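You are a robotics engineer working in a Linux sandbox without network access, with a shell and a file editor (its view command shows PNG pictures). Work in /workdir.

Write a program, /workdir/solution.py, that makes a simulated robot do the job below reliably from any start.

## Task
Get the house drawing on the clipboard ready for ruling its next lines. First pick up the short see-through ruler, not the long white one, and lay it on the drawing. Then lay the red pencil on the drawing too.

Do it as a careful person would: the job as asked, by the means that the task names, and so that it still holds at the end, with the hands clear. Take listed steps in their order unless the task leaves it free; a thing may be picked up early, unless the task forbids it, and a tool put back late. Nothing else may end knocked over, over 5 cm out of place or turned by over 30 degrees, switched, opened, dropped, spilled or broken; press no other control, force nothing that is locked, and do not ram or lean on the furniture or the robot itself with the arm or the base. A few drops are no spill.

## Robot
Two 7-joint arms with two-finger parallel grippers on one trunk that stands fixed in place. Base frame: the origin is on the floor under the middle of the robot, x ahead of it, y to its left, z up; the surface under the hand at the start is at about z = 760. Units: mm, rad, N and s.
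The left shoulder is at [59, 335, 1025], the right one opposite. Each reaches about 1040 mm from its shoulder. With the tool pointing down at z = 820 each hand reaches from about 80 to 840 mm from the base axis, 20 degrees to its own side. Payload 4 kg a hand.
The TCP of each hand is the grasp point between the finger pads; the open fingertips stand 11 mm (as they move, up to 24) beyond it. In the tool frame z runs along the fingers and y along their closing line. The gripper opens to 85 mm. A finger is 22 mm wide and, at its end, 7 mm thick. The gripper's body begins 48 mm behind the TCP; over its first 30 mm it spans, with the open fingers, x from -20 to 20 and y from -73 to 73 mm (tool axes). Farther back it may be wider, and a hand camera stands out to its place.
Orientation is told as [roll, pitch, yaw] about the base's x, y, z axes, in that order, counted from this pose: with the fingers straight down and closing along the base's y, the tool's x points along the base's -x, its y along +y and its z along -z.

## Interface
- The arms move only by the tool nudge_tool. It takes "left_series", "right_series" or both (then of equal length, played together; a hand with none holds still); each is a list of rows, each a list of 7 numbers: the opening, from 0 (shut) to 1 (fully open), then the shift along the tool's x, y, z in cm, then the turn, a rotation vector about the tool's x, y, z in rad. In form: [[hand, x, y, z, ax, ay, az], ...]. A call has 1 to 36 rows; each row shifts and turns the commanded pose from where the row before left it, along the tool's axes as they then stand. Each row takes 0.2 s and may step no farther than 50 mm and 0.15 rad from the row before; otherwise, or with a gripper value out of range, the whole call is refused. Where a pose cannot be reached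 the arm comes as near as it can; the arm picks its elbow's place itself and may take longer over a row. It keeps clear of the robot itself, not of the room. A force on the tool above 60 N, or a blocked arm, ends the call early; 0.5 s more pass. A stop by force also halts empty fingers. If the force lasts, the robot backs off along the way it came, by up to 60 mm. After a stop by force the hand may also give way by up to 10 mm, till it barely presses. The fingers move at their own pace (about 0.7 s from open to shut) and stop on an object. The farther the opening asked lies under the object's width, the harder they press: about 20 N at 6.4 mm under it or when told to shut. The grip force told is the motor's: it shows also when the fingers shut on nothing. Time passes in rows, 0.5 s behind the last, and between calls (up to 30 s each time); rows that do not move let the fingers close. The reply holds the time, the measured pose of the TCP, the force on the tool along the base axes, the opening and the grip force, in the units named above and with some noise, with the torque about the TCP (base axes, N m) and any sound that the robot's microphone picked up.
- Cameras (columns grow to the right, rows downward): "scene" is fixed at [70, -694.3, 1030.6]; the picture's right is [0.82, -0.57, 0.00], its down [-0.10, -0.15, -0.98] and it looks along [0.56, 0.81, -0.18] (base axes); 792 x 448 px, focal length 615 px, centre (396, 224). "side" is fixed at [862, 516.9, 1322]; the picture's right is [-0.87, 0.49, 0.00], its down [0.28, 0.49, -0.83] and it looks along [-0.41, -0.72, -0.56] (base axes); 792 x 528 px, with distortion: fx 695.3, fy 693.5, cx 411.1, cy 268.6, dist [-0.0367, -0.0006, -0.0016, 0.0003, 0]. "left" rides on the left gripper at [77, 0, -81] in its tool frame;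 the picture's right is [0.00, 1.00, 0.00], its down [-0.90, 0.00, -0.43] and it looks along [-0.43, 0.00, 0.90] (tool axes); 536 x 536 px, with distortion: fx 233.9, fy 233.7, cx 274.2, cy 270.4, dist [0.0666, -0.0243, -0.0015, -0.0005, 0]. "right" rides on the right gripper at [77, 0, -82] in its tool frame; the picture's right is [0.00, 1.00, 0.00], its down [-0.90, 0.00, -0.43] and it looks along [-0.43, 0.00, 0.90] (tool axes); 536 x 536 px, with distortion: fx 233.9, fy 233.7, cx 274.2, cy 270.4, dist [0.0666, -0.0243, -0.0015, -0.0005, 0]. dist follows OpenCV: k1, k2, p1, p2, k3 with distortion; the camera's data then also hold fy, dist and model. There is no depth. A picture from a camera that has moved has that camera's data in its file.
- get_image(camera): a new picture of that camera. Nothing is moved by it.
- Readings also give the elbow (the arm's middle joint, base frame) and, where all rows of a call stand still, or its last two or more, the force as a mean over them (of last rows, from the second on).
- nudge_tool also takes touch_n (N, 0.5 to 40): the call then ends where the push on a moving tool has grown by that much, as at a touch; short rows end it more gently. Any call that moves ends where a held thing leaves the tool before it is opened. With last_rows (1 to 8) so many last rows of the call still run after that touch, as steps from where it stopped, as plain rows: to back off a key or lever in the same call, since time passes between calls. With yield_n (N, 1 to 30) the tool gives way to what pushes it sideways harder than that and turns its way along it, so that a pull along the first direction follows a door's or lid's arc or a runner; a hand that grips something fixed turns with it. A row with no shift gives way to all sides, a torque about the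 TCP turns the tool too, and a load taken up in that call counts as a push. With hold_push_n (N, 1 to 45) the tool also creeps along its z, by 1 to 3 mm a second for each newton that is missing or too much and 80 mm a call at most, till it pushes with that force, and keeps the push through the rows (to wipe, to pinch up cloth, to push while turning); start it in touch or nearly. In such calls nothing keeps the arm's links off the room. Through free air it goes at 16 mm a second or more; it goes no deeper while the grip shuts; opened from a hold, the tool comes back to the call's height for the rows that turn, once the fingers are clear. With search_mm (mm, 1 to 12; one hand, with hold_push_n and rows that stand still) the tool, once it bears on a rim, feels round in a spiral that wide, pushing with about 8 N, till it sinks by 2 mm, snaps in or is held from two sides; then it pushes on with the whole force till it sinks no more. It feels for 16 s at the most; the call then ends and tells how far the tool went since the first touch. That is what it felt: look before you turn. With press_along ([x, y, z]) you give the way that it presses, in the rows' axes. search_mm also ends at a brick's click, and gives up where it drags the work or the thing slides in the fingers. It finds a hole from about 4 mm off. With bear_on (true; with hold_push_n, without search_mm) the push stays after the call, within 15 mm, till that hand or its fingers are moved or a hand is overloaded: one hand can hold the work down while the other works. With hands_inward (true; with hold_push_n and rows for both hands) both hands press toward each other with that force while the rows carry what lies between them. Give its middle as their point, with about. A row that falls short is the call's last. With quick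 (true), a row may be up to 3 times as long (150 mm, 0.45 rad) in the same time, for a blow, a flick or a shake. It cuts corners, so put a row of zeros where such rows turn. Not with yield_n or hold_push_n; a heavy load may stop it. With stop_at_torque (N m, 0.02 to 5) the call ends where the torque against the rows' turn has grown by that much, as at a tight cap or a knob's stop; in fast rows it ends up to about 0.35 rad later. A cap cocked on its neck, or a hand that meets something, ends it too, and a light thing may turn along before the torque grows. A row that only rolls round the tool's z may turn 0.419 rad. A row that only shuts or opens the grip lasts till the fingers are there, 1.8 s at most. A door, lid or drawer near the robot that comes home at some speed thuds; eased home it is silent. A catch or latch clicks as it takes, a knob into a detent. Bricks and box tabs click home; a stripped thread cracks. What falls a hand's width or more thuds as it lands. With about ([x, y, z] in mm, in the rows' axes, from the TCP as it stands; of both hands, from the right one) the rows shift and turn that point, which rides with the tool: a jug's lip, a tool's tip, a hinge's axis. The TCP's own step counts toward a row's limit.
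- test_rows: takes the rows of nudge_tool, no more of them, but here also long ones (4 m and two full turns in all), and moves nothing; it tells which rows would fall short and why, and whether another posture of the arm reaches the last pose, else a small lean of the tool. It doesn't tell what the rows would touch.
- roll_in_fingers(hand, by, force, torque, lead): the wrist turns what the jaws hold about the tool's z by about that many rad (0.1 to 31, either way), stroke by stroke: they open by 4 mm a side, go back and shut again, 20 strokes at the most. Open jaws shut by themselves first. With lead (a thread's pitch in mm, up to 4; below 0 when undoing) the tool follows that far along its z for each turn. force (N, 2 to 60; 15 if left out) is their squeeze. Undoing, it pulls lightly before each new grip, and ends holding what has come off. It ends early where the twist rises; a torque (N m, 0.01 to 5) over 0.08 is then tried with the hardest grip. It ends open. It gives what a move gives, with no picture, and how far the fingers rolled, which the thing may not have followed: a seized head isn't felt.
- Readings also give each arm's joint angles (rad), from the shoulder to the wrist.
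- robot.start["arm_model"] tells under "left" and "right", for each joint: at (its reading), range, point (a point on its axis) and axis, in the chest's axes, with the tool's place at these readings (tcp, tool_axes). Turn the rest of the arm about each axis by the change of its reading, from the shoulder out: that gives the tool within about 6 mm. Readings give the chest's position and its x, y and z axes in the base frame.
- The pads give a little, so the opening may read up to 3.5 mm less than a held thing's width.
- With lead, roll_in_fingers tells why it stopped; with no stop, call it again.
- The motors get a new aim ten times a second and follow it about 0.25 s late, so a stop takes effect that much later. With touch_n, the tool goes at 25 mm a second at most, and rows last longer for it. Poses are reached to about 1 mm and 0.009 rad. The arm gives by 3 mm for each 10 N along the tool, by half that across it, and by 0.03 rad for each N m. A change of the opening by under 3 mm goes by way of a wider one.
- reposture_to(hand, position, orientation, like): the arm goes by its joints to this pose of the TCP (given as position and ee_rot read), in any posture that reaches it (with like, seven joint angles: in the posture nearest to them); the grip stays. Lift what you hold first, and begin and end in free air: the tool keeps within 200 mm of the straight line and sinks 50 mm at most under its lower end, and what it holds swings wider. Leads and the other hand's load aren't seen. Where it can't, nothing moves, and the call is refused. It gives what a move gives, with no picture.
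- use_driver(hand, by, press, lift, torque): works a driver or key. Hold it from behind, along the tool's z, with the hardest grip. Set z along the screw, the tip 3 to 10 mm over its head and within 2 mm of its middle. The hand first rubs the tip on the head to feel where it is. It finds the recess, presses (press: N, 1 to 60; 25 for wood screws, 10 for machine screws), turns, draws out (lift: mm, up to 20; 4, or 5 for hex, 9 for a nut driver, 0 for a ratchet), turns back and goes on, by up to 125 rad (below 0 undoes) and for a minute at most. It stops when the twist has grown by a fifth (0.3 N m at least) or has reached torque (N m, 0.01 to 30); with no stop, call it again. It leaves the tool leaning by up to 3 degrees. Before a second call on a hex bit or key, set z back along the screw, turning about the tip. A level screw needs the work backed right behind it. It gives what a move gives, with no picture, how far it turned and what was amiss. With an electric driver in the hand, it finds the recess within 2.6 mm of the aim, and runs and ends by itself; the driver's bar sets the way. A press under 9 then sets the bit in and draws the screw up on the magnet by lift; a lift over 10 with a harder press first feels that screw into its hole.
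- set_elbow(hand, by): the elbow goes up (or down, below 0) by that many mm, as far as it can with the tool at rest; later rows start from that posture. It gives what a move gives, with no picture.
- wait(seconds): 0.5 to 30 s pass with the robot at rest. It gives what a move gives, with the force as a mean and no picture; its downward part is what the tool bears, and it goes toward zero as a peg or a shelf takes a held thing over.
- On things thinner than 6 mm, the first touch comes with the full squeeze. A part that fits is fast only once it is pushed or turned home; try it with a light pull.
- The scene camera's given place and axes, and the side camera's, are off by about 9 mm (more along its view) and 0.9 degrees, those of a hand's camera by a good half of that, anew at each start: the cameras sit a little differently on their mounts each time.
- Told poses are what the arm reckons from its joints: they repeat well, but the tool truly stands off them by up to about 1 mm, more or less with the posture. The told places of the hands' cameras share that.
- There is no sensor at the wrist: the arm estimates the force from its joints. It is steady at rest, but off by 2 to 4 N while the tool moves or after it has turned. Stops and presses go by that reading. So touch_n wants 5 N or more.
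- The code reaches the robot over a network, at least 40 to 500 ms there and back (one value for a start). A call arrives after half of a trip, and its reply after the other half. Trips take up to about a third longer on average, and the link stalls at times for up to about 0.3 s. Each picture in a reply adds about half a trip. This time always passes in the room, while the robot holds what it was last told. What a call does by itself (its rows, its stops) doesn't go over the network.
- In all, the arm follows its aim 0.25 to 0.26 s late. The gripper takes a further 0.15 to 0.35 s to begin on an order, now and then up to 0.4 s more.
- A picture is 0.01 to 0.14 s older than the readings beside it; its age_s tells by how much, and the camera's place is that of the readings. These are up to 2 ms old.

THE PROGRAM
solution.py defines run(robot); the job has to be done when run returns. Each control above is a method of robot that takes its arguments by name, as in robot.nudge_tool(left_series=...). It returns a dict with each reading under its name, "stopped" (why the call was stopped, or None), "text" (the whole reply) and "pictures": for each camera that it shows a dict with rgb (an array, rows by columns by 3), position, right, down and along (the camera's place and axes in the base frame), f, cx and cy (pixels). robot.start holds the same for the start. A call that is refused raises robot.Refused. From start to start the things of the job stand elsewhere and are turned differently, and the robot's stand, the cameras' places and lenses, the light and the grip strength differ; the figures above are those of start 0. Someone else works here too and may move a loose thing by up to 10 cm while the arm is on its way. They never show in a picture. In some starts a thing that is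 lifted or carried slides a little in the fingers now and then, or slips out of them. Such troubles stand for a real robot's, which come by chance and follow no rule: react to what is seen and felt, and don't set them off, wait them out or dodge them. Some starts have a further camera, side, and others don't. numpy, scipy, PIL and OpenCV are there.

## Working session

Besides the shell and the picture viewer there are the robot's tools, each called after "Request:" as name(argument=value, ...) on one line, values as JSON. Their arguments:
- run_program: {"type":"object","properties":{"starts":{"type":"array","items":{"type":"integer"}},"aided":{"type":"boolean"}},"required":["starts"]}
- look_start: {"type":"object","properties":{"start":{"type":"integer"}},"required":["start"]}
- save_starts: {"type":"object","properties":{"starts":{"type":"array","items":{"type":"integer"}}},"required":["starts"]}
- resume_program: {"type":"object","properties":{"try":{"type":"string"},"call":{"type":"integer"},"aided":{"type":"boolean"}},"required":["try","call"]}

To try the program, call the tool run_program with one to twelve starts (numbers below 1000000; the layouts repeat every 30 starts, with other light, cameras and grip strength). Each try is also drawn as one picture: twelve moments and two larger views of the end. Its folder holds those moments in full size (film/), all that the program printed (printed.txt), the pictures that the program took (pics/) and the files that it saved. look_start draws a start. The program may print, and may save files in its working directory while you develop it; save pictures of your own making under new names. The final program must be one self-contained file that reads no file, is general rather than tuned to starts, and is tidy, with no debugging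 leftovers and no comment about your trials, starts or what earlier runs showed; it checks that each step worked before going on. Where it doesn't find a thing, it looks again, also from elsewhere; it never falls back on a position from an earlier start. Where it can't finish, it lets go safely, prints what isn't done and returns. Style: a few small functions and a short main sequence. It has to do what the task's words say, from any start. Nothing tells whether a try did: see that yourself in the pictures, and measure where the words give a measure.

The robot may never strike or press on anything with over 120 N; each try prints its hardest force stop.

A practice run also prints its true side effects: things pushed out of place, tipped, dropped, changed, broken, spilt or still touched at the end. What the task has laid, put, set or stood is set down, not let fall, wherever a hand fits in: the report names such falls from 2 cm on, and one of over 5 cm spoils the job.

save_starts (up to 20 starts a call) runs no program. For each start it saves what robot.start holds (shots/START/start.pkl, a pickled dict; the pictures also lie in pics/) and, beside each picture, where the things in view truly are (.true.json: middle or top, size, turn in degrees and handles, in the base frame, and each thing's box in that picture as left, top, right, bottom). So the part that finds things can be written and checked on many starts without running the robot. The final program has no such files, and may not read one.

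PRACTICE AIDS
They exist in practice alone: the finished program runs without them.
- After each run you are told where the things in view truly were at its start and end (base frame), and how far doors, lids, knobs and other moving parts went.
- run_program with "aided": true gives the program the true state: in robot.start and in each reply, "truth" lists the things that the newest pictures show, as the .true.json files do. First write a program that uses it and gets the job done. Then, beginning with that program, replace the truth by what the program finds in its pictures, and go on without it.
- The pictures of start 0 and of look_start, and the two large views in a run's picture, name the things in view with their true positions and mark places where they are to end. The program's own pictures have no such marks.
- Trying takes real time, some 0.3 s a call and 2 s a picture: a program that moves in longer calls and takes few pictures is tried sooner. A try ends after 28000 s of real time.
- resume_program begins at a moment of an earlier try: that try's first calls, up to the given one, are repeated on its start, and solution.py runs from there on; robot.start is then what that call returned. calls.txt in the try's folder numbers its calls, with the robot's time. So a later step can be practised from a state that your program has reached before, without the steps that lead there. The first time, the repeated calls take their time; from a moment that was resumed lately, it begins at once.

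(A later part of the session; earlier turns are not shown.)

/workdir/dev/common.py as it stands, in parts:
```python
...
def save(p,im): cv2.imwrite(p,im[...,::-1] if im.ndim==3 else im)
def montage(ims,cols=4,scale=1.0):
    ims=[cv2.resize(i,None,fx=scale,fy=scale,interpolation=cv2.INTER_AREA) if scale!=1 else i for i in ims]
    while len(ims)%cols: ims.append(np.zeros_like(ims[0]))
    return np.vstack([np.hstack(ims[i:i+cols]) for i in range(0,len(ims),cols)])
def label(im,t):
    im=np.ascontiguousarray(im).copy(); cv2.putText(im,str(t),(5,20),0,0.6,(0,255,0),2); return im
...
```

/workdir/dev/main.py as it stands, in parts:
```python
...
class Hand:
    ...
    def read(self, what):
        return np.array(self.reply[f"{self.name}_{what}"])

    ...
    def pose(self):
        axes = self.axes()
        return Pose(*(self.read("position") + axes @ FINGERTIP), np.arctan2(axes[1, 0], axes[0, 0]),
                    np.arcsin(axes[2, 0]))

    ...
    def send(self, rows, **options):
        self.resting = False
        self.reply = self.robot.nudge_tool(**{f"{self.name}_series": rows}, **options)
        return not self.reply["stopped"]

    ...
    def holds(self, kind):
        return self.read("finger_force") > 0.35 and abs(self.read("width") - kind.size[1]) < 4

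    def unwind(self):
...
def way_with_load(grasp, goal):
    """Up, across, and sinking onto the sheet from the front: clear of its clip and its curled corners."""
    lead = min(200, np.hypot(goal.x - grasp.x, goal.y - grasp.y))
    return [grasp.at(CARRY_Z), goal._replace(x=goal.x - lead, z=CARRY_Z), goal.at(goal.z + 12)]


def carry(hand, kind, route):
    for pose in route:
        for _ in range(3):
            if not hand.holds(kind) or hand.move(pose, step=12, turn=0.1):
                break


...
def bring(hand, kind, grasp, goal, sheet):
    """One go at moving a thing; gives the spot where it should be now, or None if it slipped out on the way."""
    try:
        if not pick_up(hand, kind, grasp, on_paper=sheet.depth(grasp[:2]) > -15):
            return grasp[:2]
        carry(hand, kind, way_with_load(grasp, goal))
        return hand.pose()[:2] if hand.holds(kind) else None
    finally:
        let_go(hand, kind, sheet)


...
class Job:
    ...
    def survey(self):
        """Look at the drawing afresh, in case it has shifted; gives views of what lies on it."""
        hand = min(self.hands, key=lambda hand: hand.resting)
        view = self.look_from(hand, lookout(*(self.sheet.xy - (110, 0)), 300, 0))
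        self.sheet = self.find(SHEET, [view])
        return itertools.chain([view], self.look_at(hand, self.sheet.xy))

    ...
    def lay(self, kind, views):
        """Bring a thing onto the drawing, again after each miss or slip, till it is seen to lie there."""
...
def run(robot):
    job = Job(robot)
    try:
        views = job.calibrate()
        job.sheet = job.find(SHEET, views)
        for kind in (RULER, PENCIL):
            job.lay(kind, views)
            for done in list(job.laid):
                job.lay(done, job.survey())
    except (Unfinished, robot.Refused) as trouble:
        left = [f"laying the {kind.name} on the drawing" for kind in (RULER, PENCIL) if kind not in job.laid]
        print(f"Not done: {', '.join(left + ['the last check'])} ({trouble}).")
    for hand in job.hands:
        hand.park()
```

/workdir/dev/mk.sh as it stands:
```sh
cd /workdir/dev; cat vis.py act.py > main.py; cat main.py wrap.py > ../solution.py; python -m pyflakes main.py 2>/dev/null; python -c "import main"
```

```bash
cd /workdir/dev; for r in 017_start21 019_start29 023_start20; do grep -B9 -A7 "PICK red pencil False" ../runs/$r/res.txt | cut -c1-140; echo; done
```

```text
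     40 l 1 t 97.9 [416.6, 9.4, 805.5] Fz 1.5 w 85.2 0.0 q7 -1.152  
     41 pic ([760.0, 72.0, 764.0], 165.0, 1) ([432.0, 3.0, 764.0], 157.0, 0)
  confirm red pencil 0.95 (436,2) 338 err -4.0 -0.7 1.0
     42 l 4 t 100.1 [436.0, 2.3, 779.4] Fz 1.9 w 25.6 0.1 q7 -1.143  
     43 l 2 t 101.3 [435.7, 1.7, 769.4] Fz 2.2 w 25.6 0.0 q7 -1.145  
     44 l 23 t 106.0 [436.0, 2.2, 760.9] Fz -0.3 w 25.6 0.1 q7 -1.141 stopped in row 19 (left hand): the force 
     45 l 1 t 107.0 [436.5, 1.8, 761.9] Fz -1.1 w 25.6 0.1 q7 -1.14  
     46 l 1 t 108.8 [436.5, 1.7, 761.9] Fz -1.0 w 8.0 33.6 q7 -1.14  
     47 l 1 t 109.8 [436.0, 1.7, 774.1] Fz -2.3 w 8.0 0.1 q7 -1.134  
PICK red pencil False {'on_paper': np.False_} 8.0 0.1
     48 l 8 t 112.3 [436.4, 1.7, 768.8] Fz 0.3 w 8.0 33.3 q7 -1.134  
     49 l 1 t 113.4 [436.2, 1.5, 769.7] Fz 0.2 w 8.0 34.0 q7 -1.134  
     50 l 1 t 114.9 [436.3, 1.6, 769.7] Fz 0.5 w 25.6 0.0 q7 -1.134  
     51 l 6 t 116.9 [437.3, 1.6, 820.0] Fz -0.7 w 25.6 0.0 q7 -1.086  
     52 l 1 t 119.0 [437.2, 1.6, 820.3] Fz -0.6 w 85.2 0.1 q7 -1.084  
     53 l 2 t 120.4 [436.5, 0.8, 890.0] Fz -0.7 w 85.2 0.1 q7 -0.932  
     54 l 10 t 123.2 [428.9, 123.6, 888.9] Fz 1.4 w 85.2 0.0 q7 0.663  

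     45 r 3 t 98.9 [544.1, -344.7, 804.8] Fz -2.4 w 85.1 0.0 q7 -0.103  
     46 pic ([760.0, -30.0, 764.0], 166.0, 1) ([561.0, -345.0, 764.0], -180.0, 0)
  confirm red pencil 0.93 (564,-344) 0 err -3.2 -1.3 0.5
     47 r 4 t 101.2 [564.6, -343.4, 780.7] Fz -2.1 w 26.3 0.0 q7 -0.098  
     48 r 2 t 102.3 [564.5, -344.0, 768.0] Fz 0.1 w 26.3 0.1 q7 -0.101  
     49 r 21 t 106.5 [564.1, -344.6, 760.7] Fz 0.0 w 26.3 0.1 q7 -0.099 stopped in row 17 (right hand): the forc 
     50 r 1 t 107.3 [564.0, -344.3, 761.9] Fz -0.3 w 26.3 0.1 q7 -0.099  
     51 r 1 t 108.6 [564.1, -344.4, 761.9] Fz -0.1 w 8.1 28.5 q7 -0.099  
     52 r 1 t 109.5 [564.3, -344.7, 773.4] Fz -1.4 w 8.1 0.1 q7 -0.099  
PICK red pencil False {'on_paper': np.False_} 8.1 0.1
     53 r 1 t 110.7 [564.4, -344.7, 773.5] Fz -2.1 w 25.5 0.1 q7 -0.099  
     54 r 6 t 112.6 [564.2, -344.8, 823.9] Fz -2.4 w 25.5 0.1 q7 -0.096  
     55 r 1 t 114.1 [564.0, -344.5, 823.2] Fz -1.2 w 85.1 0.1 q7 -0.098  
     56 r 2 t 115.3 [564.2, -344.7, 890.9] Fz -0.7 w 85.1 0.0 q7 -0.054  
     57 r 4 t 116.9 [441.4, -343.8, 888.4] Fz -0.9 w 85.1 0.0 q7 -0.019  
     58 pic ([760.0, -30.0, 764.0], 166.0, 1) ([561.0, -344.0, 764.0], -180.0, 0)
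  cand red pencil [ 471. -346. 1027.] [0.89, 0.72] (565,-344) 1 err -3.8 -0.4 0.7

     233 r 1 t 371.9 [518.6, -33.9, 805.8] Fz -0.3 w 85.3 0.1 q7 1.328  
     234 pic ([737.0, -28.0, 764.0], 1.0, 0) ([509.0, -12.0, 764.0], 110.0, 0)
  confirm red pencil 0.96 (511,-15) 111 err -3.5 -0.9 1.0
     235 r 4 t 374.0 [510.9, -15.0, 779.5] Fz 0.2 w 26.0 0.1 q7 1.309  
     236 r 2 t 375.0 [510.8, -14.8, 769.2] Fz 0.9 w 26.0 0.0 q7 1.314  
     237 r 22 t 379.2 [511.2, -14.5, 760.4] Fz 0.1 w 26.0 0.1 q7 1.318 stopped in row 18 (right hand): the forc 
     238 r 1 t 380.2 [511.4, -14.6, 761.3] Fz -1.1 w 26.0 0.0 q7 1.318  
     239 r 1 t 381.4 [511.4, -14.6, 761.4] Fz -1.1 w 8.1 23.8 q7 1.318  
     240 r 1 t 382.2 [511.4, -14.6, 773.5] Fz -1.7 w 8.1 0.1 q7 1.312  
PICK red pencil False {'on_paper': np.False_} 8.1 0.1
     241 r 1 t 383.4 [511.5, -14.6, 773.5] Fz -2.0 w 25.5 0.0 q7 1.312  
     242 r 6 t 385.3 [511.2, -15.0, 823.4] Fz -1.7 w 25.5 0.1 q7 1.295  
     243 r 1 t 386.9 [511.1, -15.0, 823.3] Fz -1.7 w 85.3 0.0 q7 1.295  
     244 r 2 t 388.6 [511.0, -14.5, 889.4] Fz -0.6 w 85.3 0.0 q7 1.272  
     245 r 17 t 392.6 [389.2, -15.6, 889.4] Fz -1.3 w 85.3 0.1 q7 -1.143  
     246 pic ([737.0, -28.0, 764.0], 1.0, 0) ([505.0, -13.0, 764.0], 112.0, 60)
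  cand red pencil [ 428.   -9. 1019.] [0.94, 0.61] (508,-15) 112 err -2.9 -1.8 0.0
```

```bash
cd /workdir/dev
python - <<'E'
a=open('act.py').read()
def rep(s,old,new):
    assert s.count(old)==1,(s.count(old),old)
    return s.replace(old,new)
a=rep(a,'''        return self.read("finger_force") > 0.35 and abs(self.read("width") - kind.size[1]) < 4
''','''        """The fingers stand at the thing's width, and press or are kept from closing."""
        width = self.read("width")
        return abs(width - kind.size[1]) < 4 and (self.read("finger_force") > 0.35 or width > self.opening + 3)
''')
a=rep(a,'''            return grasp[:2]
        carry(hand, kind, way_with_load(grasp, goal))
        return hand.pose()[:2] if hand.holds(kind) else None
''','''            print(f"The fingers missed the {kind.name}.")
            return grasp[:2]
        carry(hand, kind, way_with_load(grasp, goal))
        if not hand.holds(kind):
            print(f"The {kind.name} slipped out on the way.")
            return None
        return hand.pose()[:2]
''')
a=rep(a,'''                job.lay(done, job.survey())
''','''                job.lay(done, job.survey())
        print("The short ruler and the red pencil lie on the drawing.")
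''')
open('act.py','w').write(a)
E
sh mk.sh; cp main.py ../solution.py; cp main.py main_v2.py
```

```text
(no output)
```

Request:
run_program(starts=[100,101,102,103,104,105,106,107,108,109])

```text
start 100: the program ran to its end; ended at 123 s after 59 calls; force stops 0; side effects: none; picture: runs/024_start100/film.png
truly, at the start (base frame, mm): short ruler middle [507.0, 81.0, 761.0], turned 154.0 degrees; house drawing middle [760.0, 50.0, 764.0], its own corners [[655.0, 198.0, 763.0], [655.0, -97.0, 776.0], [865.0, -99.0, 765.0], [865.0, 198.0, 763.0]], 100% lying open; two B pencil middle [445.0, -318.0, 764.0], turned 129.0 degrees; eraser middle [670.0, -390.0, 766.0], turned -20.0 degrees; hard pencil middle [700.0, -450.0, 764.0], turned -8.0 degrees; soft pencil middle [695.0, -485.0, 764.0], turned 3.0 degrees; wire clip middle [765.0, 188.0, 766.0], turned to 0.4 degrees (shut -1.0, open 75.0); clipboard middle [764.0, 73.0, 764.0], turned -90.0 degrees; scrap paper sheet middle [785.0, -206.0, 760.0], its own corners [[637.0, -99.0, 760.0], [635.0, -309.0, 760.0], [932.0, -312.0, 760.0], [934.0, -102.0, 760.0]], 100% lying open; shavings drawer middle [766.0, -615.0, 781.0], slid to 0.0 (shut 0.0, open 50.0); pencil pot middle [807.0, 357.0, 810.0], turned -90.0 degrees; colour pencil middle [890.0, -385.0, 764.0], turned 1.0 degrees; sharpener crank middle [770.0, -684.0, 819.0], turned to 0.0 degrees (shut 0.0, open 360.0); colour pencil middle [900.0, -350.0, 764.0], turned -2.0 degrees
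truly, at the end (base frame, mm): short ruler middle [760.0, 73.0, 764.0], turned 180.0 degrees; house drawing middle [760.0, 50.0, 764.0], its own corners [[655.0, 198.0, 763.0], [655.0, -97.0, 775.0], [865.0, -99.0, 765.0], [865.0, 198.0, 763.0]], 100% lying open; two B pencil middle [761.0, 21.0, 767.0], turned 180.0 degrees; eraser middle [670.0, -390.0, 766.0], turned -20.0 degrees; hard pencil middle [700.0, -450.0, 764.0], turned -8.0 degrees; soft pencil middle [695.0, -485.0, 764.0], turned 3.0 degrees; wire clip middle [765.0, 188.0, 766.0], turned to 0.4 degrees (shut -1.0, open 75.0); pencil pot middle [807.0, 357.0, 810.0], turned -90.0 degrees
truly, parts that move: wire clip turns from -1 (shut) to 75 (open) degrees: 0.4 at the start, 0.4 to 0.4 on the way, 0.4 at the end; shavings drawer slides from 0 (shut) to 50 (open) mm: 0 at the start, 0 to 0 on the way, 0 at the end; sharpener crank turns from 0 (shut) to 360 (open) degrees: 0 at the start, 0 to 0 on the way, 0 at the end
The short ruler and the red pencil lie on the drawing.

start 101: the program ran to its end; ended at 100 s after 64 calls; force stops 0; side effects: none; picture: runs/024_start101/film.png
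truly, at the start (base frame, mm): short ruler middle [448.0, 89.0, 761.0], turned 172.0 degrees; house drawing middle [810.0, 50.0, 764.0], its own corners [[705.0, 198.0, 763.0], [705.0, -97.0, 776.0], [915.0, -99.0, 765.0], [915.0, 198.0, 763.0]], 100% lying open; two B pencil middle [535.0, -6.0, 764.0], turned -161.0 degrees; pencil drawer middle [597.0, 457.0, 659.0], slid to 0.0 (shut 0.0, open 320.0); pencil pot middle [857.0, 357.0, 810.0], turned -90.0 degrees; wire clip middle [815.0, 188.0, 766.0], turned to 0.4 degrees (shut -1.0, open 75.0); eraser middle [720.0, -390.0, 766.0], turned -20.0 degrees; lamp head middle [750.0, 664.0, 1061.0], turned to 0.0 degrees (shut -25.0, open 20.0); scrap paper sheet middle [835.0, -206.0, 760.0], its own corners [[687.0, -99.0, 760.0], [685.0, -309.0, 760.0], [982.0, -312.0, 760.0], [984.0, -102.0, 760.0]], 100% lying open; lamp switch middle [718.0, 657.0, 793.0], turned to 10.0 degrees (shut -10.0, open 10.0); instrument drawer middle [597.0, 50.0, 659.0], slid to 0.0 (shut 0.0, open 320.0); clipboard middle [814.0, 73.0, 764.0], turned -90.0 degrees; hard pencil middle [750.0, -450.0, 764.0], turned -8.0 degrees
truly, at the end (base frame, mm): short ruler middle [885.0, 71.0, 764.0], turned 179.0 degrees; house drawing middle [810.0, 50.0, 764.0], its own corners [[705.0, 198.0, 763.0], [705.0, -97.0, 775.0], [915.0, -99.0, 765.0], [915.0, 198.0, 763.0]], 100% lying open; two B pencil middle [535.0, -6.0, 764.0], turned -161.0 degrees; eraser middle [720.0, -390.0, 766.0], turned -20.0 degrees; pencil drawer middle [597.0, 457.0, 659.0], slid to 0.0 (shut 0.0, open 320.0); hard pencil middle [750.0, -450.0, 764.0], turned -8.0 degrees; soft pencil middle [745.0, -485.0, 764.0], turned 3.0 degrees
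truly, parts that move: pencil drawer slides from 0 (shut) to 320 (open) mm: 0 at the start, 0 to 0 on the way, 0 at the end; wire clip turns from -1 (shut) to 75 (open) degrees: 0.4 at the start, 0.4 to 0.4 on the way, 0.4 at the end; lamp head turns from -25 (shut) to 20 (open) degrees: 0 at the start, 0 to 0 on the way, 0 at the end; lamp switch turns from -10 (shut) to 10 (open) degrees: 10 at the start, 10 to 10 on the way, 10 at the end; instrument drawer slides from 0 (shut) to 320 (open) mm: 0 at the start, 0 to 0 on the way, 0 at the end; ink pad lid turns from 0 (shut) to 172 (open) degrees: 172 at the start, 172 to 172 on the way, 172 at the end
Not done: laying the short ruler on the drawing, laying the red pencil on the drawing, the last check (no hand can bring the short ruler to the drawing).

start 102: the program ran to its end; ended at 161 s after 79 calls; force stops 0; side effects: none; picture: runs/024_start102/film.png
truly, at the start (base frame, mm): short ruler middle [410.0, 145.0, 761.0], turned 38.0 degrees; house drawing middle [760.0, 50.0, 764.0], its own corners [[655.0, 198.0, 763.0], [655.0, -97.0, 776.0], [865.0, -99.0, 765.0], [865.0, 198.0, 763.0]], 100% lying open; two B pencil middle [467.0, -245.0, 764.0], turned 122.0 degrees; eraser middle [670.0, -390.0, 766.0], turned -20.0 degrees; hard pencil middle [700.0, -450.0, 764.0], turned -8.0 degrees; soft pencil middle [695.0, -485.0, 764.0], turned 3.0 degrees; eraser drawer middle [547.0, -357.0, 659.0], slid to 0.0 (shut 0.0, open 320.0); scrap paper sheet middle [785.0, -206.0, 760.0], its own corners [[637.0, -99.0, 760.0], [635.0, -309.0, 760.0], [932.0, -312.0, 760.0], [934.0, -102.0, 760.0]], 100% lying open; wire clip middle [765.0, 188.0, 766.0], turned to 0.4 degrees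 (shut -1.0, open 75.0); clipboard middle [764.0, 73.0, 764.0], turned -90.0 degrees; instrument drawer middle [547.0, 50.0, 659.0], slid to 0.0 (shut 0.0, open 320.0); colour pencil middle [890.0, -385.0, 764.0], turned 1.0 degrees; colour pencil middle [900.0, -350.0, 764.0], turned -2.0 degrees; pencil pot middle [807.0, 357.0, 810.0], turned -90.0 degrees; shavings drawer middle [766.0, -615.0, 781.0], slid to 0.0 (shut 0.0, open 50.0)
truly, at the end (base frame, mm): short ruler middle [760.0, 71.0, 764.0], turned 0.0 degrees; house drawing middle [760.0, 50.0, 764.0], its own corners [[655.0, 198.0, 763.0], [655.0, -97.0, 775.0], [865.0, -99.0, 765.0], [865.0, 198.0, 763.0]], 100% lying open; two B pencil middle [761.0, 19.0, 767.0], turned 180.0 degrees; eraser middle [670.0, -390.0, 766.0], turned -20.0 degrees; eraser drawer middle [547.0, -357.0, 659.0], slid to 0.0 (shut 0.0, open 320.0); hard pencil middle [700.0, -450.0, 764.0], turned -8.0 degrees; pencil drawer middle [547.0, 457.0, 659.0], slid to 0.0 (shut 0.0, open 320.0); soft pencil middle [695.0, -485.0, 764.0], turned 3.0 degrees; wire clip middle [765.0, 188.0, 766.0], turned to 0.4 degrees (shut -1.0, open 75.0); pencil pot middle [807.0, 357.0, 810.0], turned -90.0 degrees
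truly, parts that move: eraser drawer slides from 0 (shut) to 320 (open) mm: 0 at the start, 0 to 0 on the way, 0 at the end; wire clip turns from -1 (shut) to 75 (open) degrees: 0.4 at the start, 0.4 to 0.4 on the way, 0.4 at the end; instrument drawer slides from 0 (shut) to 320 (open) mm: 0 at the start, 0 to 0 on the way, 0 at the end; shavings drawer slides from 0 (shut) to 50 (open) mm: 0 at the start, 0 to 0 on the way, 0 at the end; pencil drawer slides from 0 (shut) to 320 (open) mm: 0 at the start, 0 to 0 on the way, 0 at the end; ink pad lid turns from 0 (shut) to 172 (open) degrees: 172 at the start, 172 to 172 on the way, 172 at the end
The fingers missed the red pencil.
The short ruler and the red pencil lie on the drawing.

start 103: the program ran to its end; ended at 121 s after 59 calls; force stops 0; side effects: none; picture: runs/024_start103/film.png
truly, at the start (base frame, mm): short ruler middle [570.0, 313.0, 761.0], turned -153.0 degrees; house drawing middle [760.0, 50.0, 764.0], its own corners [[655.0, 198.0, 763.0], [655.0, -97.0, 776.0], [865.0, -98.0, 765.0], [865.0, 198.0, 763.0]], 100% lying open; two B pencil middle [542.0, -3.0, 764.0], turned 40.0 degrees; pencil pot middle [807.0, 357.0, 810.0], turned -90.0 degrees; scrap paper sheet middle [785.0, -206.0, 760.0], its own corners [[637.0, -99.0, 760.0], [635.0, -309.0, 760.0], [932.0, -312.0, 760.0], [934.0, -102.0, 760.0]], 100% lying open; wire clip middle [765.0, 188.0, 766.0], turned to 0.4 degrees (shut -1.0, open 75.0); clipboard middle [764.0, 73.0, 764.0], turned -90.0 degrees; eraser middle [670.0, -390.0, 766.0], turned -20.0 degrees; lamp head middle [700.0, 664.0, 1061.0], turned to 0.0 degrees (shut -25.0, open 20.0); lamp switch middle [668.0, 657.0, 793.0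], turned to 10.0 degrees (shut -10.0, open 10.0); hard pencil middle [700.0, -450.0, 764.0], turned -8.0 degrees; drawing lamp middle [700.0, 685.0, 922.0], turned -90.0 degrees
truly, at the end (base frame, mm): short ruler middle [762.0, 72.0, 764.0], turned -180.0 degrees; house drawing middle [760.0, 50.0, 764.0], its own corners [[655.0, 199.0, 763.0], [655.0, -97.0, 775.0], [865.0, -98.0, 765.0], [865.0, 199.0, 763.0]], 100% lying open; two B pencil middle [762.0, 20.0, 767.0], turned 0.0 degrees; eraser middle [670.0, -390.0, 766.0], turned -20.0 degrees; hard pencil middle [700.0, -450.0, 764.0], turned -8.0 degrees; soft pencil middle [695.0, -485.0, 764.0], turned 3.0 degrees; wire clip middle [765.0, 188.0, 766.0], turned to 0.4 degrees (shut -1.0, open 75.0); pencil pot middle [807.0, 357.0, 810.0], turned -90.0 degrees
truly, parts that move: wire clip turns from -1 (shut) to 75 (open) degrees: 0.4 at the start, 0.4 to 0.4 on the way, 0.4 at the end; lamp head turns from -25 (shut) to 20 (open) degrees: 0 at the start, 0 to 0 on the way, 0 at the end; lamp switch turns from -10 (shut) to 10 (open) degrees: 10 at the start, 10 to 10 on the way, 10 at the end
The short ruler and the red pencil lie on the drawing.

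start 104: the program ran to its end; ended at 164 s after 77 calls; force stops 0; side effects: none; picture: runs/024_start104/film.png
truly, at the start (base frame, mm): short ruler middle [615.0, 342.0, 761.0], turned -100.0 degrees; house drawing middle [760.0, 0.0, 764.0], its own corners [[655.0, 148.0, 763.0], [655.0, -147.0, 776.0], [865.0, -149.0, 765.0], [865.0, 148.0, 763.0]], 100% lying open; two B pencil middle [565.0, 85.0, 764.0], turned -90.0 degrees; lamp head middle [700.0, 614.0, 1061.0], turned to 0.0 degrees (shut -25.0, open 20.0); pencil pot middle [807.0, 307.0, 810.0], turned -90.0 degrees; clipboard middle [764.0, 23.0, 764.0], turned -90.0 degrees; pencil drawer middle [547.0, 407.0, 659.0], slid to 0.0 (shut 0.0, open 320.0); lamp switch middle [668.0, 607.0, 793.0], turned to 10.0 degrees (shut -10.0, open 10.0); drawing lamp middle [700.0, 635.0, 922.0], turned -90.0 degrees; scrap paper sheet middle [785.0, -256.0, 760.0], its own corners [[637.0, -149.0, 760.0], [635.0, -359.0, 760.0], [932.0, -362.0, 760.0], [934.0, -152.0, 760.0]], 100% lying open; wire clip middle [765.0, 138.0, 766.0], turned to 0.4 degrees (shut -1.0, open 75.0); eraser middle [670.0, -440.0, 766.0], turned -20.0 degrees
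truly, at the end (base frame, mm): short ruler middle [761.0, 21.0, 764.0], turned -179.0 degrees; house drawing middle [760.0, 0.0, 764.0], its own corners [[655.0, 148.0, 763.0], [655.0, -147.0, 775.0], [865.0, -149.0, 765.0], [865.0, 148.0, 763.0]], 100% lying open; two B pencil middle [756.0, -29.0, 767.0], turned 180.0 degrees; eraser middle [670.0, -440.0, 766.0], turned -20.0 degrees; pencil drawer middle [547.0, 407.0, 659.0], slid to 0.0 (shut 0.0, open 320.0); hard pencil middle [700.0, -500.0, 764.0], turned -8.0 degrees; lamp head middle [700.0, 614.0, 1061.0], turned to 0.0 degrees (shut -25.0, open 20.0); soft pencil middle [695.0, -535.0, 764.0], turned 3.0 degrees; lamp switch middle [668.0, 607.0, 793.0], turned to 10.0 degrees (shut -10.0, open 10.0); pencil pot middle [807.0, 307.0, 810.0], turned -90.0 degrees; scrap paper sheet middle [785.0, -256.0, 760.0], its own corners [[637.0, -149.0, 760.0], [635.0, -359.0, 760.0], [932.0, -362.0, 760.0], [934.0, -152.0, 760.0]], 100% lying open
truly, parts that move: lamp head turns from -25 (shut) to 20 (open) degrees: 0 at the start, 0 to 0 on the way, 0 at the end; pencil drawer slides from 0 (shut) to 320 (open) mm: 0 at the start, 0 to 0 on the way, 0 at the end; lamp switch turns from -10 (shut) to 10 (open) degrees: 10 at the start, 10 to 10 on the way, 10 at the end; wire clip turns from -1 (shut) to 75 (open) degrees: 0.4 at the start, 0.4 to 0.4 on the way, 0.4 at the end; ink pad lid turns from 0 (shut) to 172 (open) degrees: 172 at the start, 172 to 172 on the way, 172 at the end
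The short ruler slipped out on the way.
The short ruler and the red pencil lie on the drawing.

start 105: the program ran to its end; ended at 144 s after 62 calls; force stops 0; side effects: none; picture: runs/024_start105/film.png
truly, at the start (base frame, mm): short ruler middle [403.0, 84.0, 761.0], turned -75.0 degrees; house drawing middle [760.0, -50.0, 764.0], its own corners [[655.0, 98.0, 763.0], [655.0, -197.0, 776.0], [865.0, -199.0, 765.0], [865.0, 98.0, 763.0]], 100% lying open; two B pencil middle [546.0, -382.0, 764.0], turned -170.0 degrees; wire clip middle [765.0, 88.0, 766.0], turned to 0.4 degrees (shut -1.0, open 75.0); pencil pot middle [807.0, 257.0, 810.0], turned -90.0 degrees; clipboard middle [764.0, -27.0, 764.0], turned -90.0 degrees; instrument drawer middle [547.0, -50.0, 659.0], slid to 0.0 (shut 0.0, open 320.0); pencil drawer middle [547.0, 357.0, 659.0], slid to 0.0 (shut 0.0, open 320.0); eraser middle [670.0, -490.0, 766.0], turned -20.0 degrees; scrap paper sheet middle [785.0, -306.0, 760.0], its own corners [[637.0, -199.0, 760.0], [635.0, -409.0, 760.0], [932.0, -412.0, 760.0], [934.0, -202.0, 760.0]], 100% lying open; eraser drawer middle [547.0, -457.0, 659.0], slid to 0.0 (shut 0.0, open 320.0)
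truly, at the end (base frame, mm): short ruler middle [759.0, -29.0, 764.0], turned -179.0 degrees; house drawing middle [760.0, -50.0, 764.0], its own corners [[655.0, 98.0, 763.0], [655.0, -197.0, 775.0], [865.0, -199.0, 765.0], [865.0, 98.0, 763.0]], 100% lying open; two B pencil middle [760.0, -80.0, 767.0], turned -180.0 degrees; pencil drawer middle [547.0, 357.0, 659.0], slid to 0.0 (shut 0.0, open 320.0); lamp head middle [700.0, 564.0, 1061.0], turned to 0.0 degrees (shut -25.0, open 20.0); eraser middle [670.0, -490.0, 766.0], turned -20.0 degrees; eraser drawer middle [547.0, -457.0, 659.0], slid to 0.0 (shut 0.0, open 320.0); hard pencil middle [700.0, -550.0, 764.0], turned -8.0 degrees; drawing lamp middle [700.0, 585.0, 922.0], turned -90.0 degrees; scrap paper sheet middle [785.0, -306.0, 760.0], its own corners [[637.0, -199.0, 760.0], [635.0, -409.0, 760.0], [932.0, -412.0, 760.0], [934.0, -202.0, 760.0]], 100% lying open; pencil pot middle [807.0, 257.0, 810.0], turned -90.0 degrees
truly, parts that move: wire clip turns from -1 (shut) to 75 (open) degrees: 0.4 at the start, 0.4 to 0.4 on the way, 0.4 at the end; instrument drawer slides from 0 (shut) to 320 (open) mm: 0 at the start, 0 to 0 on the way, 0 at the end; pencil drawer slides from 0 (shut) to 320 (open) mm: 0 at the start, 0 to 0 on the way, 0 at the end; eraser drawer slides from 0 (shut) to 320 (open) mm: 0 at the start, 0 to 0 on the way, 0 at the end; lamp switch turns from -10 (shut) to 10 (open) degrees: 10 at the start, 10 to 10 on the way, 10 at the end; ink pad lid turns from 0 (shut) to 172 (open) degrees: 172 at the start, 172 to 172 on the way, 172 at the end; shavings drawer slides from 0 (shut) to 50 (open) mm: 0 at the start, 0 to 0 on the way, 0 at the end; lamp head turns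 from -25 (shut) to 20 (open) degrees: 0 at the start, 0 to 0 on the way, 0 at the end
The short ruler and the red pencil lie on the drawing.

start 106: the program ran to its end; ended at 156 s after 75 calls; force stops 0; side effects: none; picture: runs/024_start106/film.png
truly, at the start (base frame, mm): short ruler middle [622.0, -79.0, 761.0], turned -90.0 degrees; house drawing middle [760.0, -50.0, 764.0], its own corners [[655.0, 98.0, 763.0], [655.0, -197.0, 775.0], [865.0, -199.0, 765.0], [865.0, 98.0, 763.0]], 100% lying open; two B pencil middle [535.0, -79.0, 764.0], turned -19.0 degrees; eraser middle [670.0, -490.0, 766.0], turned -20.0 degrees; hard pencil middle [700.0, -550.0, 764.0], turned -8.0 degrees; scrap paper sheet middle [785.0, -306.0, 760.0], its own corners [[637.0, -199.0, 760.0], [635.0, -409.0, 760.0], [932.0, -412.0, 760.0], [934.0, -202.0, 760.0]], 100% lying open; soft pencil middle [695.0, -585.0, 764.0], turned 3.0 degrees; wire clip middle [765.0, 88.0, 766.0], turned to 0.4 degrees (shut -1.0, open 75.0)
truly, at the end (base frame, mm): short ruler middle [759.0, -30.0, 764.0], turned -178.0 degrees; house drawing middle [760.0, -50.0, 764.0], its own corners [[655.0, 98.0, 763.0], [655.0, -197.0, 775.0], [865.0, -199.0, 765.0], [865.0, 98.0, 763.0]], 100% lying open; two B pencil middle [764.0, -78.0, 767.0], turned 0.0 degrees; eraser middle [670.0, -490.0, 766.0], turned -20.0 degrees; lamp switch middle [668.0, 557.0, 793.0], turned to 10.0 degrees (shut -10.0, open 10.0); hard pencil middle [700.0, -550.0, 764.0], turned -8.0 degrees; scrap paper sheet middle [785.0, -306.0, 760.0], its own corners [[637.0, -199.0, 760.0], [635.0, -409.0, 760.0], [932.0, -412.0, 760.0], [934.0, -202.0, 760.0]], 100% lying open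; drawing lamp middle [700.0, 585.0, 922.0], turned -90.0 degrees; pencil pot middle [807.0, 257.0, 810.0], turned -90.0 degrees; soft pencil middle [695.0, -585.0, 764.0], turned 3.0 degrees
truly, parts that move: wire clip turns from -1 (shut) to 75 (open) degrees: 0.4 at the start, 0.4 to 0.4 on the way, 0.4 at the end; lamp switch turns from -10 (shut) to 10 (open) degrees: 10 at the start, 10 to 10 on the way, 10 at the end
The fingers missed the red pencil.
The short ruler and the red pencil lie on the drawing.

start 107: the program ran to its end; ended at 161 s after 64 calls; force stops 0; side effects: none; picture: runs/024_start107/film.png
truly, at the start (base frame, mm): short ruler middle [389.0, 40.0, 761.0], turned 50.0 degrees; house drawing middle [760.0, 50.0, 764.0], its own corners [[655.0, 198.0, 763.0], [655.0, -97.0, 776.0], [865.0, -99.0, 765.0], [865.0, 198.0, 763.0]], 100% lying open; two B pencil middle [400.0, -226.0, 764.0], turned 6.0 degrees; eraser middle [670.0, -390.0, 766.0], turned -20.0 degrees; hard pencil middle [700.0, -450.0, 764.0], turned -8.0 degrees; soft pencil middle [695.0, -485.0, 764.0], turned 3.0 degrees; wire clip middle [765.0, 188.0, 766.0], turned to 0.4 degrees (shut -1.0, open 75.0); clipboard middle [764.0, 73.0, 764.0], turned -90.0 degrees; instrument drawer middle [547.0, 50.0, 659.0], slid to 0.0 (shut 0.0, open 320.0); scrap paper sheet middle [785.0, -206.0, 760.0], its own corners [[637.0, -99.0, 760.0], [635.0, -309.0, 760.0], [932.0, -312.0, 760.0], [934.0, -102.0, 760.0]], 100% lying open; pencil pot middle [807.0, 357.0, 810.0], turned -90.0 degrees; colour pencil middle [890.0, -385.0, 764.0], turned 1.0 degrees; pencil drawer middle [547.0, 457.0, 659.0], slid to 0.0 (shut 0.0, open 320.0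); colour pencil middle [900.0, -350.0, 764.0], turned -2.0 degrees; shavings drawer middle [766.0, -615.0, 781.0], slid to 0.0 (shut 0.0, open 50.0)
truly, at the end (base frame, mm): short ruler middle [760.0, 72.0, 764.0], turned 180.0 degrees; house drawing middle [760.0, 50.0, 764.0], its own corners [[655.0, 198.0, 763.0], [655.0, -97.0, 776.0], [865.0, -99.0, 765.0], [865.0, 198.0, 763.0]], 100% lying open; two B pencil middle [741.0, 15.0, 767.0], turned 15.0 degrees; eraser middle [670.0, -390.0, 766.0], turned -20.0 degrees; hard pencil middle [700.0, -450.0, 764.0], turned -8.0 degrees; pencil drawer middle [547.0, 457.0, 659.0], slid to 0.0 (shut 0.0, open 320.0); soft pencil middle [695.0, -485.0, 764.0], turned 3.0 degrees; wire clip middle [765.0, 188.0, 766.0], turned to 0.4 degrees (shut -1.0, open 75.0); pencil pot middle [807.0, 357.0, 810.0], turned -90.0 degrees
truly, parts that move: wire clip turns from -1 (shut) to 75 (open) degrees: 0.4 at the start, 0.4 to 0.4 on the way, 0.4 at the end; instrument drawer slides from 0 (shut) to 320 (open) mm: 0 at the start, 0 to 0 on the way, 0 at the end; pencil drawer slides from 0 (shut) to 320 (open) mm: 0 at the start, 0 to 0 on the way, 0 at the end; shavings drawer slides from 0 (shut) to 50 (open) mm: 0 at the start, 0 to 0 on the way, 0 at the end; ink pad lid turns from 0 (shut) to 172 (open) degrees: 172 at the start, 172 to 172 on the way, 172 at the end
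The short ruler and the red pencil lie on the drawing.

start 108: the program ran to its end; ended at 146 s after 64 calls; force stops 0; side effects: none; picture: runs/024_start108/film.png
truly, at the start (base frame, mm): short ruler middle [430.0, 111.0, 761.0], turned -174.0 degrees; house drawing middle [710.0, 0.0, 764.0], its own corners [[605.0, 148.0, 763.0], [605.0, -147.0, 776.0], [815.0, -149.0, 765.0], [815.0, 148.0, 763.0]], 100% lying open; two B pencil middle [348.0, 10.0, 764.0], turned 0.0 degrees; pencil pot middle [757.0, 307.0, 810.0], turned -90.0 degrees; wire clip middle [715.0, 138.0, 766.0], turned to 0.4 degrees (shut -1.0, open 75.0); clipboard middle [714.0, 23.0, 764.0], turned -90.0 degrees; scrap paper sheet middle [735.0, -256.0, 760.0], its own corners [[587.0, -149.0, 760.0], [585.0, -359.0, 760.0], [882.0, -362.0, 760.0], [884.0, -152.0, 760.0]], 100% lying open; lamp head middle [650.0, 614.0, 1061.0], turned to 0.0 degrees (shut -25.0, open 20.0); lamp switch middle [618.0, 607.0, 793.0], turned to 10.0 degrees (shut -10.0, open 10.0); eraser middle [620.0, -440.0, 766.0], turned -20.0 degrees; broad set square middle [923.0, 369.0, 761.0], turned -82.0 degrees; drawing lamp middle [650.0, 635.0, 922.0], turned -90.0 degrees; hard pencil middle [650.0, -500.0, 764.0], turned -8.0 degrees; long ruler middle [888.0, 10.0, 761.0], turned 88.0 degrees
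truly, at the end (base frame, mm): short ruler middle [711.0, 21.0, 764.0], turned -180.0 degrees; house drawing middle [710.0, 0.0, 764.0], its own corners [[605.0, 148.0, 763.0], [605.0, -147.0, 775.0], [815.0, -149.0, 765.0], [815.0, 148.0, 763.0]], 100% lying open; two B pencil middle [714.0, -28.0, 767.0], turned 0.0 degrees; eraser middle [620.0, -440.0, 766.0], turned -20.0 degrees; hard pencil middle [650.0, -500.0, 764.0], turned -8.0 degrees; lamp head middle [650.0, 614.0, 1061.0], turned to 0.0 degrees (shut -25.0, open 20.0); soft pencil middle [645.0, -535.0, 764.0], turned 3.0 degrees; pencil pot middle [757.0, 307.0, 810.0], turned -90.0 degrees; scrap paper sheet middle [735.0, -256.0, 760.0], its own corners [[587.0, -149.0, 760.0], [585.0, -359.0, 760.0], [882.0, -362.0, 760.0], [884.0, -152.0, 760.0]], 100% lying open; wire clip middle [715.0, 138.0, 766.0], turned to 0.4 degrees (shut -1.0, open 75.0); drawing lamp middle [650.0, 635.0, 922.0], turned -90.0 degrees
truly, parts that move: wire clip turns from -1 (shut) to 75 (open) degrees: 0.4 at the start, 0.4 to 0.4 on the way, 0.4 at the end; lamp head turns from -25 (shut) to 20 (open) degrees: 0 at the start, 0 to 0 on the way, 0 at the end; lamp switch turns from -10 (shut) to 10 (open) degrees: 10 at the start, 10 to 10 on the way, 10 at the end; ink pad lid turns from 0 (shut) to 172 (open) degrees: 172 at the start, 172 to 172 on the way, 172 at the end
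The short ruler and the red pencil lie on the drawing.

start 109: the program ran to its end; ended at 183 s after 78 calls; force stops 0; side effects: none; picture: runs/024_start109/film.png
truly, at the start (base frame, mm): short ruler middle [372.0, 90.0, 761.0], turned -89.0 degrees; house drawing middle [760.0, 0.0, 764.0], its own corners [[655.0, 148.0, 763.0], [655.0, -147.0, 776.0], [865.0, -149.0, 765.0], [865.0, 148.0, 763.0]], 100% lying open; two B pencil middle [400.0, -274.0, 764.0], turned 89.0 degrees; wire clip middle [765.0, 138.0, 766.0], turned to 0.4 degrees (shut -1.0, open 75.0); instrument drawer middle [547.0, 0.0, 659.0], slid to 0.0 (shut 0.0, open 320.0); clipboard middle [764.0, 23.0, 764.0], turned -90.0 degrees; pencil pot middle [807.0, 307.0, 810.0], turned -90.0 degrees; eraser middle [670.0, -440.0, 766.0], turned -20.0 degrees; eraser drawer middle [547.0, -407.0, 659.0], slid to 0.0 (shut 0.0, open 320.0); hard pencil middle [700.0, -500.0, 764.0], turned -8.0 degrees; scrap paper sheet middle [785.0, -256.0, 760.0], its own corners [[637.0, -149.0, 760.0], [635.0, -359.0, 760.0], [932.0, -362.0, 760.0], [934.0, -152.0, 760.0]], 100% lying open; soft pencil middle [695.0, -535.0, 764.0], turned 3.0 degrees
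truly, at the end (base frame, mm): short ruler middle [760.0, 22.0, 764.0], turned -165.0 degrees; house drawing middle [760.0, 0.0, 764.0], its own corners [[655.0, 148.0, 763.0], [655.0, -147.0, 776.0], [865.0, -149.0, 765.0], [865.0, 148.0, 763.0]], 100% lying open; two B pencil middle [757.0, -32.0, 767.0], turned -165.0 degrees; eraser middle [670.0, -440.0, 766.0], turned -20.0 degrees; eraser drawer middle [547.0, -407.0, 659.0], slid to 0.0 (shut 0.0, open 320.0); hard pencil middle [700.0, -500.0, 764.0], turned -8.0 degrees; lamp head middle [700.0, 614.0, 1061.0], turned to 0.0 degrees (shut -25.0, open 20.0); soft pencil middle [695.0, -535.0, 764.0], turned 3.0 degrees; lamp switch middle [668.0, 607.0, 793.0], turned to 10.0 degrees (shut -10.0, open 10.0); pencil pot middle [807.0, 307.0, 810.0], turned -90.0 degrees; scrap paper sheet middle [785.0, -256.0, 760.0], its own corners [[637.0, -149.0, 760.0], [635.0, -359.0, 760.0], [932.0, -362.0, 760.0], [934.0, -152.0, 760.0]], 100% lying open
truly, parts that move: wire clip turns from -1 (shut) to 75 (open) degrees: 0.4 at the start, 0.4 to 0.4 on the way, 0.4 at the end; instrument drawer slides from 0 (shut) to 320 (open) mm: 0 at the start, 0 to 0 on the way, 0 at the end; eraser drawer slides from 0 (shut) to 320 (open) mm: 0 at the start, 0 to 0 on the way, 0 at the end; lamp head turns from -25 (shut) to 20 (open) degrees: 0 at the start, 0 to 0 on the way, 0 at the end; lamp switch turns from -10 (shut) to 10 (open) degrees: 10 at the start, 10 to 10 on the way, 10 at the end
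The red pencil slipped out on the way.
The short ruler and the red pencil lie on the drawing.
```

```bash
cd /workdir; for d in runs/024_*; do echo $d $(cat $d/printed.txt); done
```

```text
runs/024_start100 The short ruler and the red pencil lie on the drawing.
runs/024_start101 Not done: laying the short ruler on the drawing, laying the red pencil on the drawing, the last check (no hand can bring the short ruler to the drawing).
runs/024_start102 The fingers missed the red pencil. The short ruler and the red pencil lie on the drawing.
runs/024_start103 The short ruler and the red pencil lie on the drawing.
runs/024_start104 The short ruler slipped out on the way. The short ruler and the red pencil lie on the drawing.
runs/024_start105 The short ruler and the red pencil lie on the drawing.
runs/024_start106 The fingers missed the red pencil. The short ruler and the red pencil lie on the drawing.
runs/024_start107 The short ruler and the red pencil lie on the drawing.
runs/024_start108 The short ruler and the red pencil lie on the drawing.
runs/024_start109 The red pencil slipped out on the way. The short ruler and the red pencil lie on the drawing.
```

```bash
cd /workdir/dev; cat ../runs/024_start101/calls.txt | tr '\n' ';' | sed 's/nudge_tool/n/g; s/ s / /g' | cut -c1-1100; ls ../runs/024_start101/pics/*.png | xargs -n1 basename | tr '\n' ' '; python - <<'E'
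from common import *
fs=sorted(glob.glob('../runs/024_start101/pics/*_left.png'))
save('m1.png',montage([label(cv2.imread(f)[...,::-1],f[-12:]) for f in fs[1:7]],3,0.85))
E
```

```text
1 8.7 reposture_to;2 17.1 reposture_to;3 18.3 n;4 18.7 get_image;5 21.6 n;6 22.0 get_image;7 26.3 n;8 27.6 n;9 28.0 get_image;10 31.2 n;11 31.6 get_image;12 40.7 test_rows;13 42.9 n;14 44.8 n;15 45.2 get_image;16 47.8 n;17 49.2 n;18 54.2 n;19 55.3 n;20 56.9 n;21 58.0 n;22 59.5 n;23 63.3 n;24 67.6 n;25 71.3 n;26 72.8 n;27 74.9 n;28 76.6 n;29 78.2 n;30 80.2 n;31 80.6 get_image;32 82.7 test_rows;33 83.1 test_rows;34 83.5 test_rows;35 84.0 test_rows;36 87.3 n;37 87.8 test_rows;38 88.2 test_rows;39 88.6 test_rows;40 89.0 test_rows;41 89.4 test_rows;42 89.8 test_rows;43 90.2 test_rows;44 90.6 test_rows;45 91.1 test_rows;46 91.6 test_rows;47 92.1 test_rows;48 92.6 test_rows;49 93.0 test_rows;50 93.4 test_rows;51 93.9 test_rows;52 94.3 test_rows;53 94.8 test_rows;54 95.2 test_rows;55 95.7 test_rows;56 96.0 test_rows;57 96.5 test_rows;58 96.9 test_rows;59 97.3 test_rows;60 97.8 test_rows;61 98.2 test_rows;62 98.7 test_rows;63 99.1 test_rows;64 99.6 test_rows;
000_left.png 000_right.png 000_scene.png 000_side.png 006_right.png 008_right.png 012_left.png 014_left.png 020_left.png 042_left.png 
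```

View /workdir/dev/m1.png

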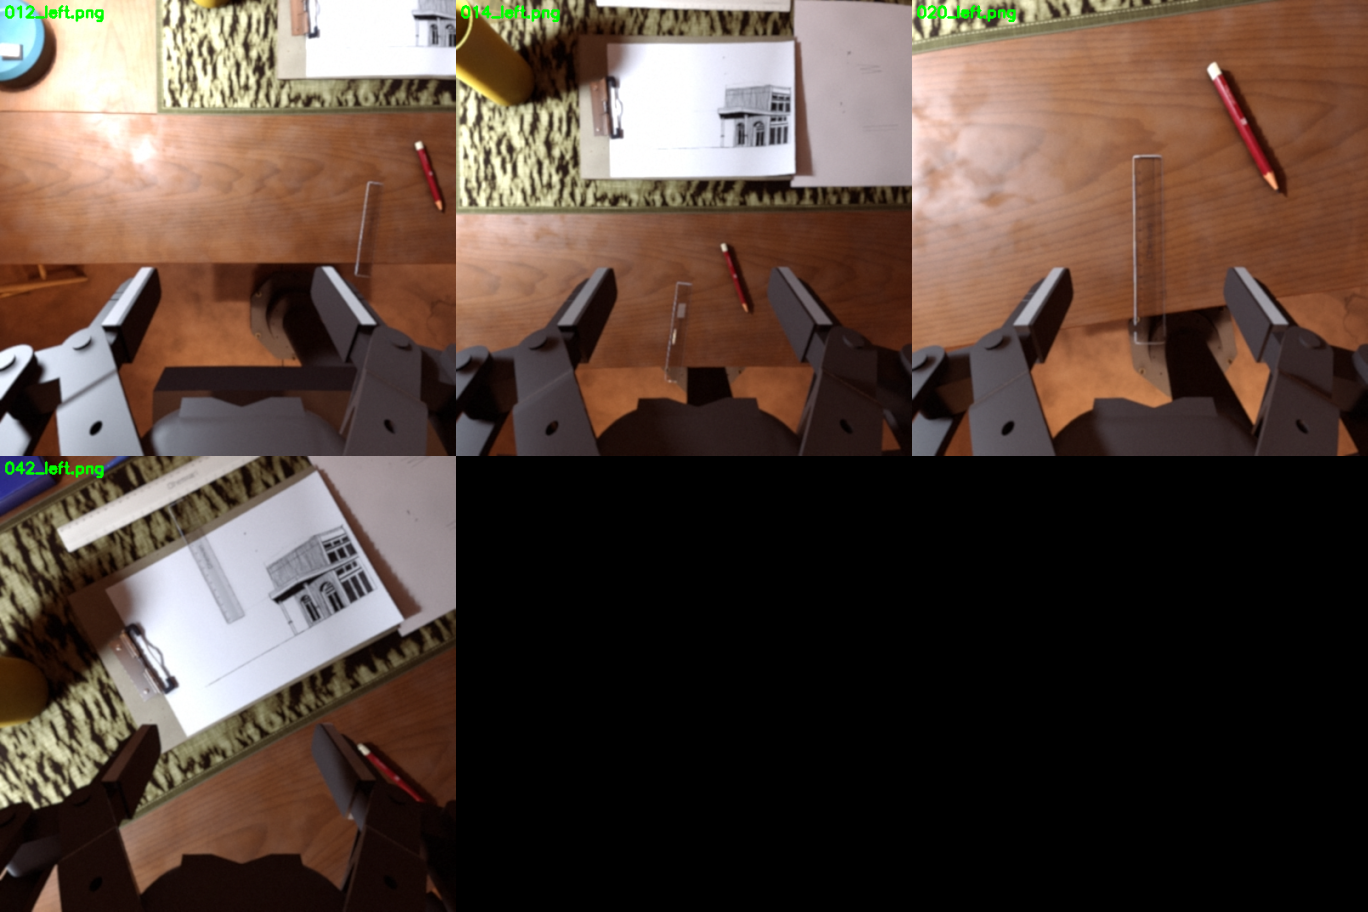

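```bash
cd /workdir/dev; cat > ../solution.py <<'E'
def run(robot):
    r = robot.get_image(camera='left')
    print(r['left_position'], r['left_width'], r['left_finger_force'], [(t['centre'], t['yaw']) for t in r['truth'] if t['name'] == 'short ruler'])
    raise SystemExit
E
```

```text
(no output)
```

Request:
resume_program(try="024_start101", call=19, aided=true)

```text
start 101: the program crashed; ended at 56 s after 1 calls; force stops 0; side effects: ruler was dragged, not carried; picture: runs/025_start101/film.png
truly, at the start (base frame, mm): short ruler middle [448.0, 89.0, 761.0], turned 172.0 degrees; house drawing middle [810.0, 50.0, 764.0], its own corners [[705.0, 198.0, 763.0], [705.0, -97.0, 776.0], [915.0, -99.0, 765.0], [915.0, 198.0, 763.0]], 100% lying open; two B pencil middle [535.0, -6.0, 764.0], turned -161.0 degrees; pencil drawer middle [597.0, 457.0, 659.0], slid to 0.0 (shut 0.0, open 320.0); pencil pot middle [857.0, 357.0, 810.0], turned -90.0 degrees; wire clip middle [815.0, 188.0, 766.0], turned to 0.4 degrees (shut -1.0, open 75.0); eraser middle [720.0, -390.0, 766.0], turned -20.0 degrees; lamp head middle [750.0, 664.0, 1061.0], turned to 0.0 degrees (shut -25.0, open 20.0); scrap paper sheet middle [835.0, -206.0, 760.0], its own corners [[687.0, -99.0, 760.0], [685.0, -309.0, 760.0], [982.0, -312.0, 760.0], [984.0, -102.0, 760.0]], 100% lying open; lamp switch middle [718.0, 657.0, 793.0], turned to 10.0 degrees (shut -10.0, open 10.0); instrument drawer middle [597.0, 50.0, 659.0], slid to 0.0 (shut 0.0, open 320.0); clipboard middle [814.0, 73.0, 764.0], turned -90.0 degrees; hard pencil middle [750.0, -450.0, 764.0], turned -8.0 degrees
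truly, at the end (base frame, mm): short ruler middle [522.0, 74.0, 761.0], turned 172.0 degrees; house drawing middle [810.0, 50.0, 764.0], its own corners [[705.0, 198.0, 763.0], [705.0, -97.0, 776.0], [915.0, -99.0, 765.0], [915.0, 198.0, 763.0]], 100% lying open; two B pencil middle [535.0, -6.0, 764.0], turned -161.0 degrees; instrument drawer middle [597.0, 50.0, 659.0], slid to 0.0 (shut 0.0, open 320.0); clipboard middle [814.0, 73.0, 764.0], turned -90.0 degrees; wire clip middle [815.0, 188.0, 766.0], turned to 0.4 degrees (shut -1.0, open 75.0); eraser middle [720.0, -390.0, 766.0], turned -20.0 degrees; pencil drawer middle [597.0, 457.0, 659.0], slid to 0.0 (shut 0.0, open 320.0); hard pencil middle [750.0, -450.0, 764.0], turned -8.0 degrees; soft pencil middle [745.0, -485.0, 764.0], turned 3.0 degrees
truly, parts that move: pencil drawer slides from 0 (shut) to 320 (open) mm: 0 at the start, 0 to 0 on the way, 0 at the end; wire clip turns from -1 (shut) to 75 (open) degrees: 0.4 at the start, 0.4 to 0.4 on the way, 0.4 at the end; lamp head turns from -25 (shut) to 20 (open) degrees: 0 at the start, 0 to 0 on the way, 0 at the end; lamp switch turns from -10 (shut) to 10 (open) degrees: 10 at the start, 10 to 10 on the way, 10 at the end; instrument drawer slides from 0 (shut) to 320 (open) mm: 0 at the start, 0 to 0 on the way, 0 at the end
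Traceback (most recent call last):
  File "solution.py", line 3, in run
    print(r['left_position'], r['left_width'], r['left_finger_force'], [(t['centre'], t['yaw']) for t in r['truth'] if t['name'] == 'short ruler'])
          ~^^^^^^^^^^^^^^^^^
KeyError: 'left_position'
```

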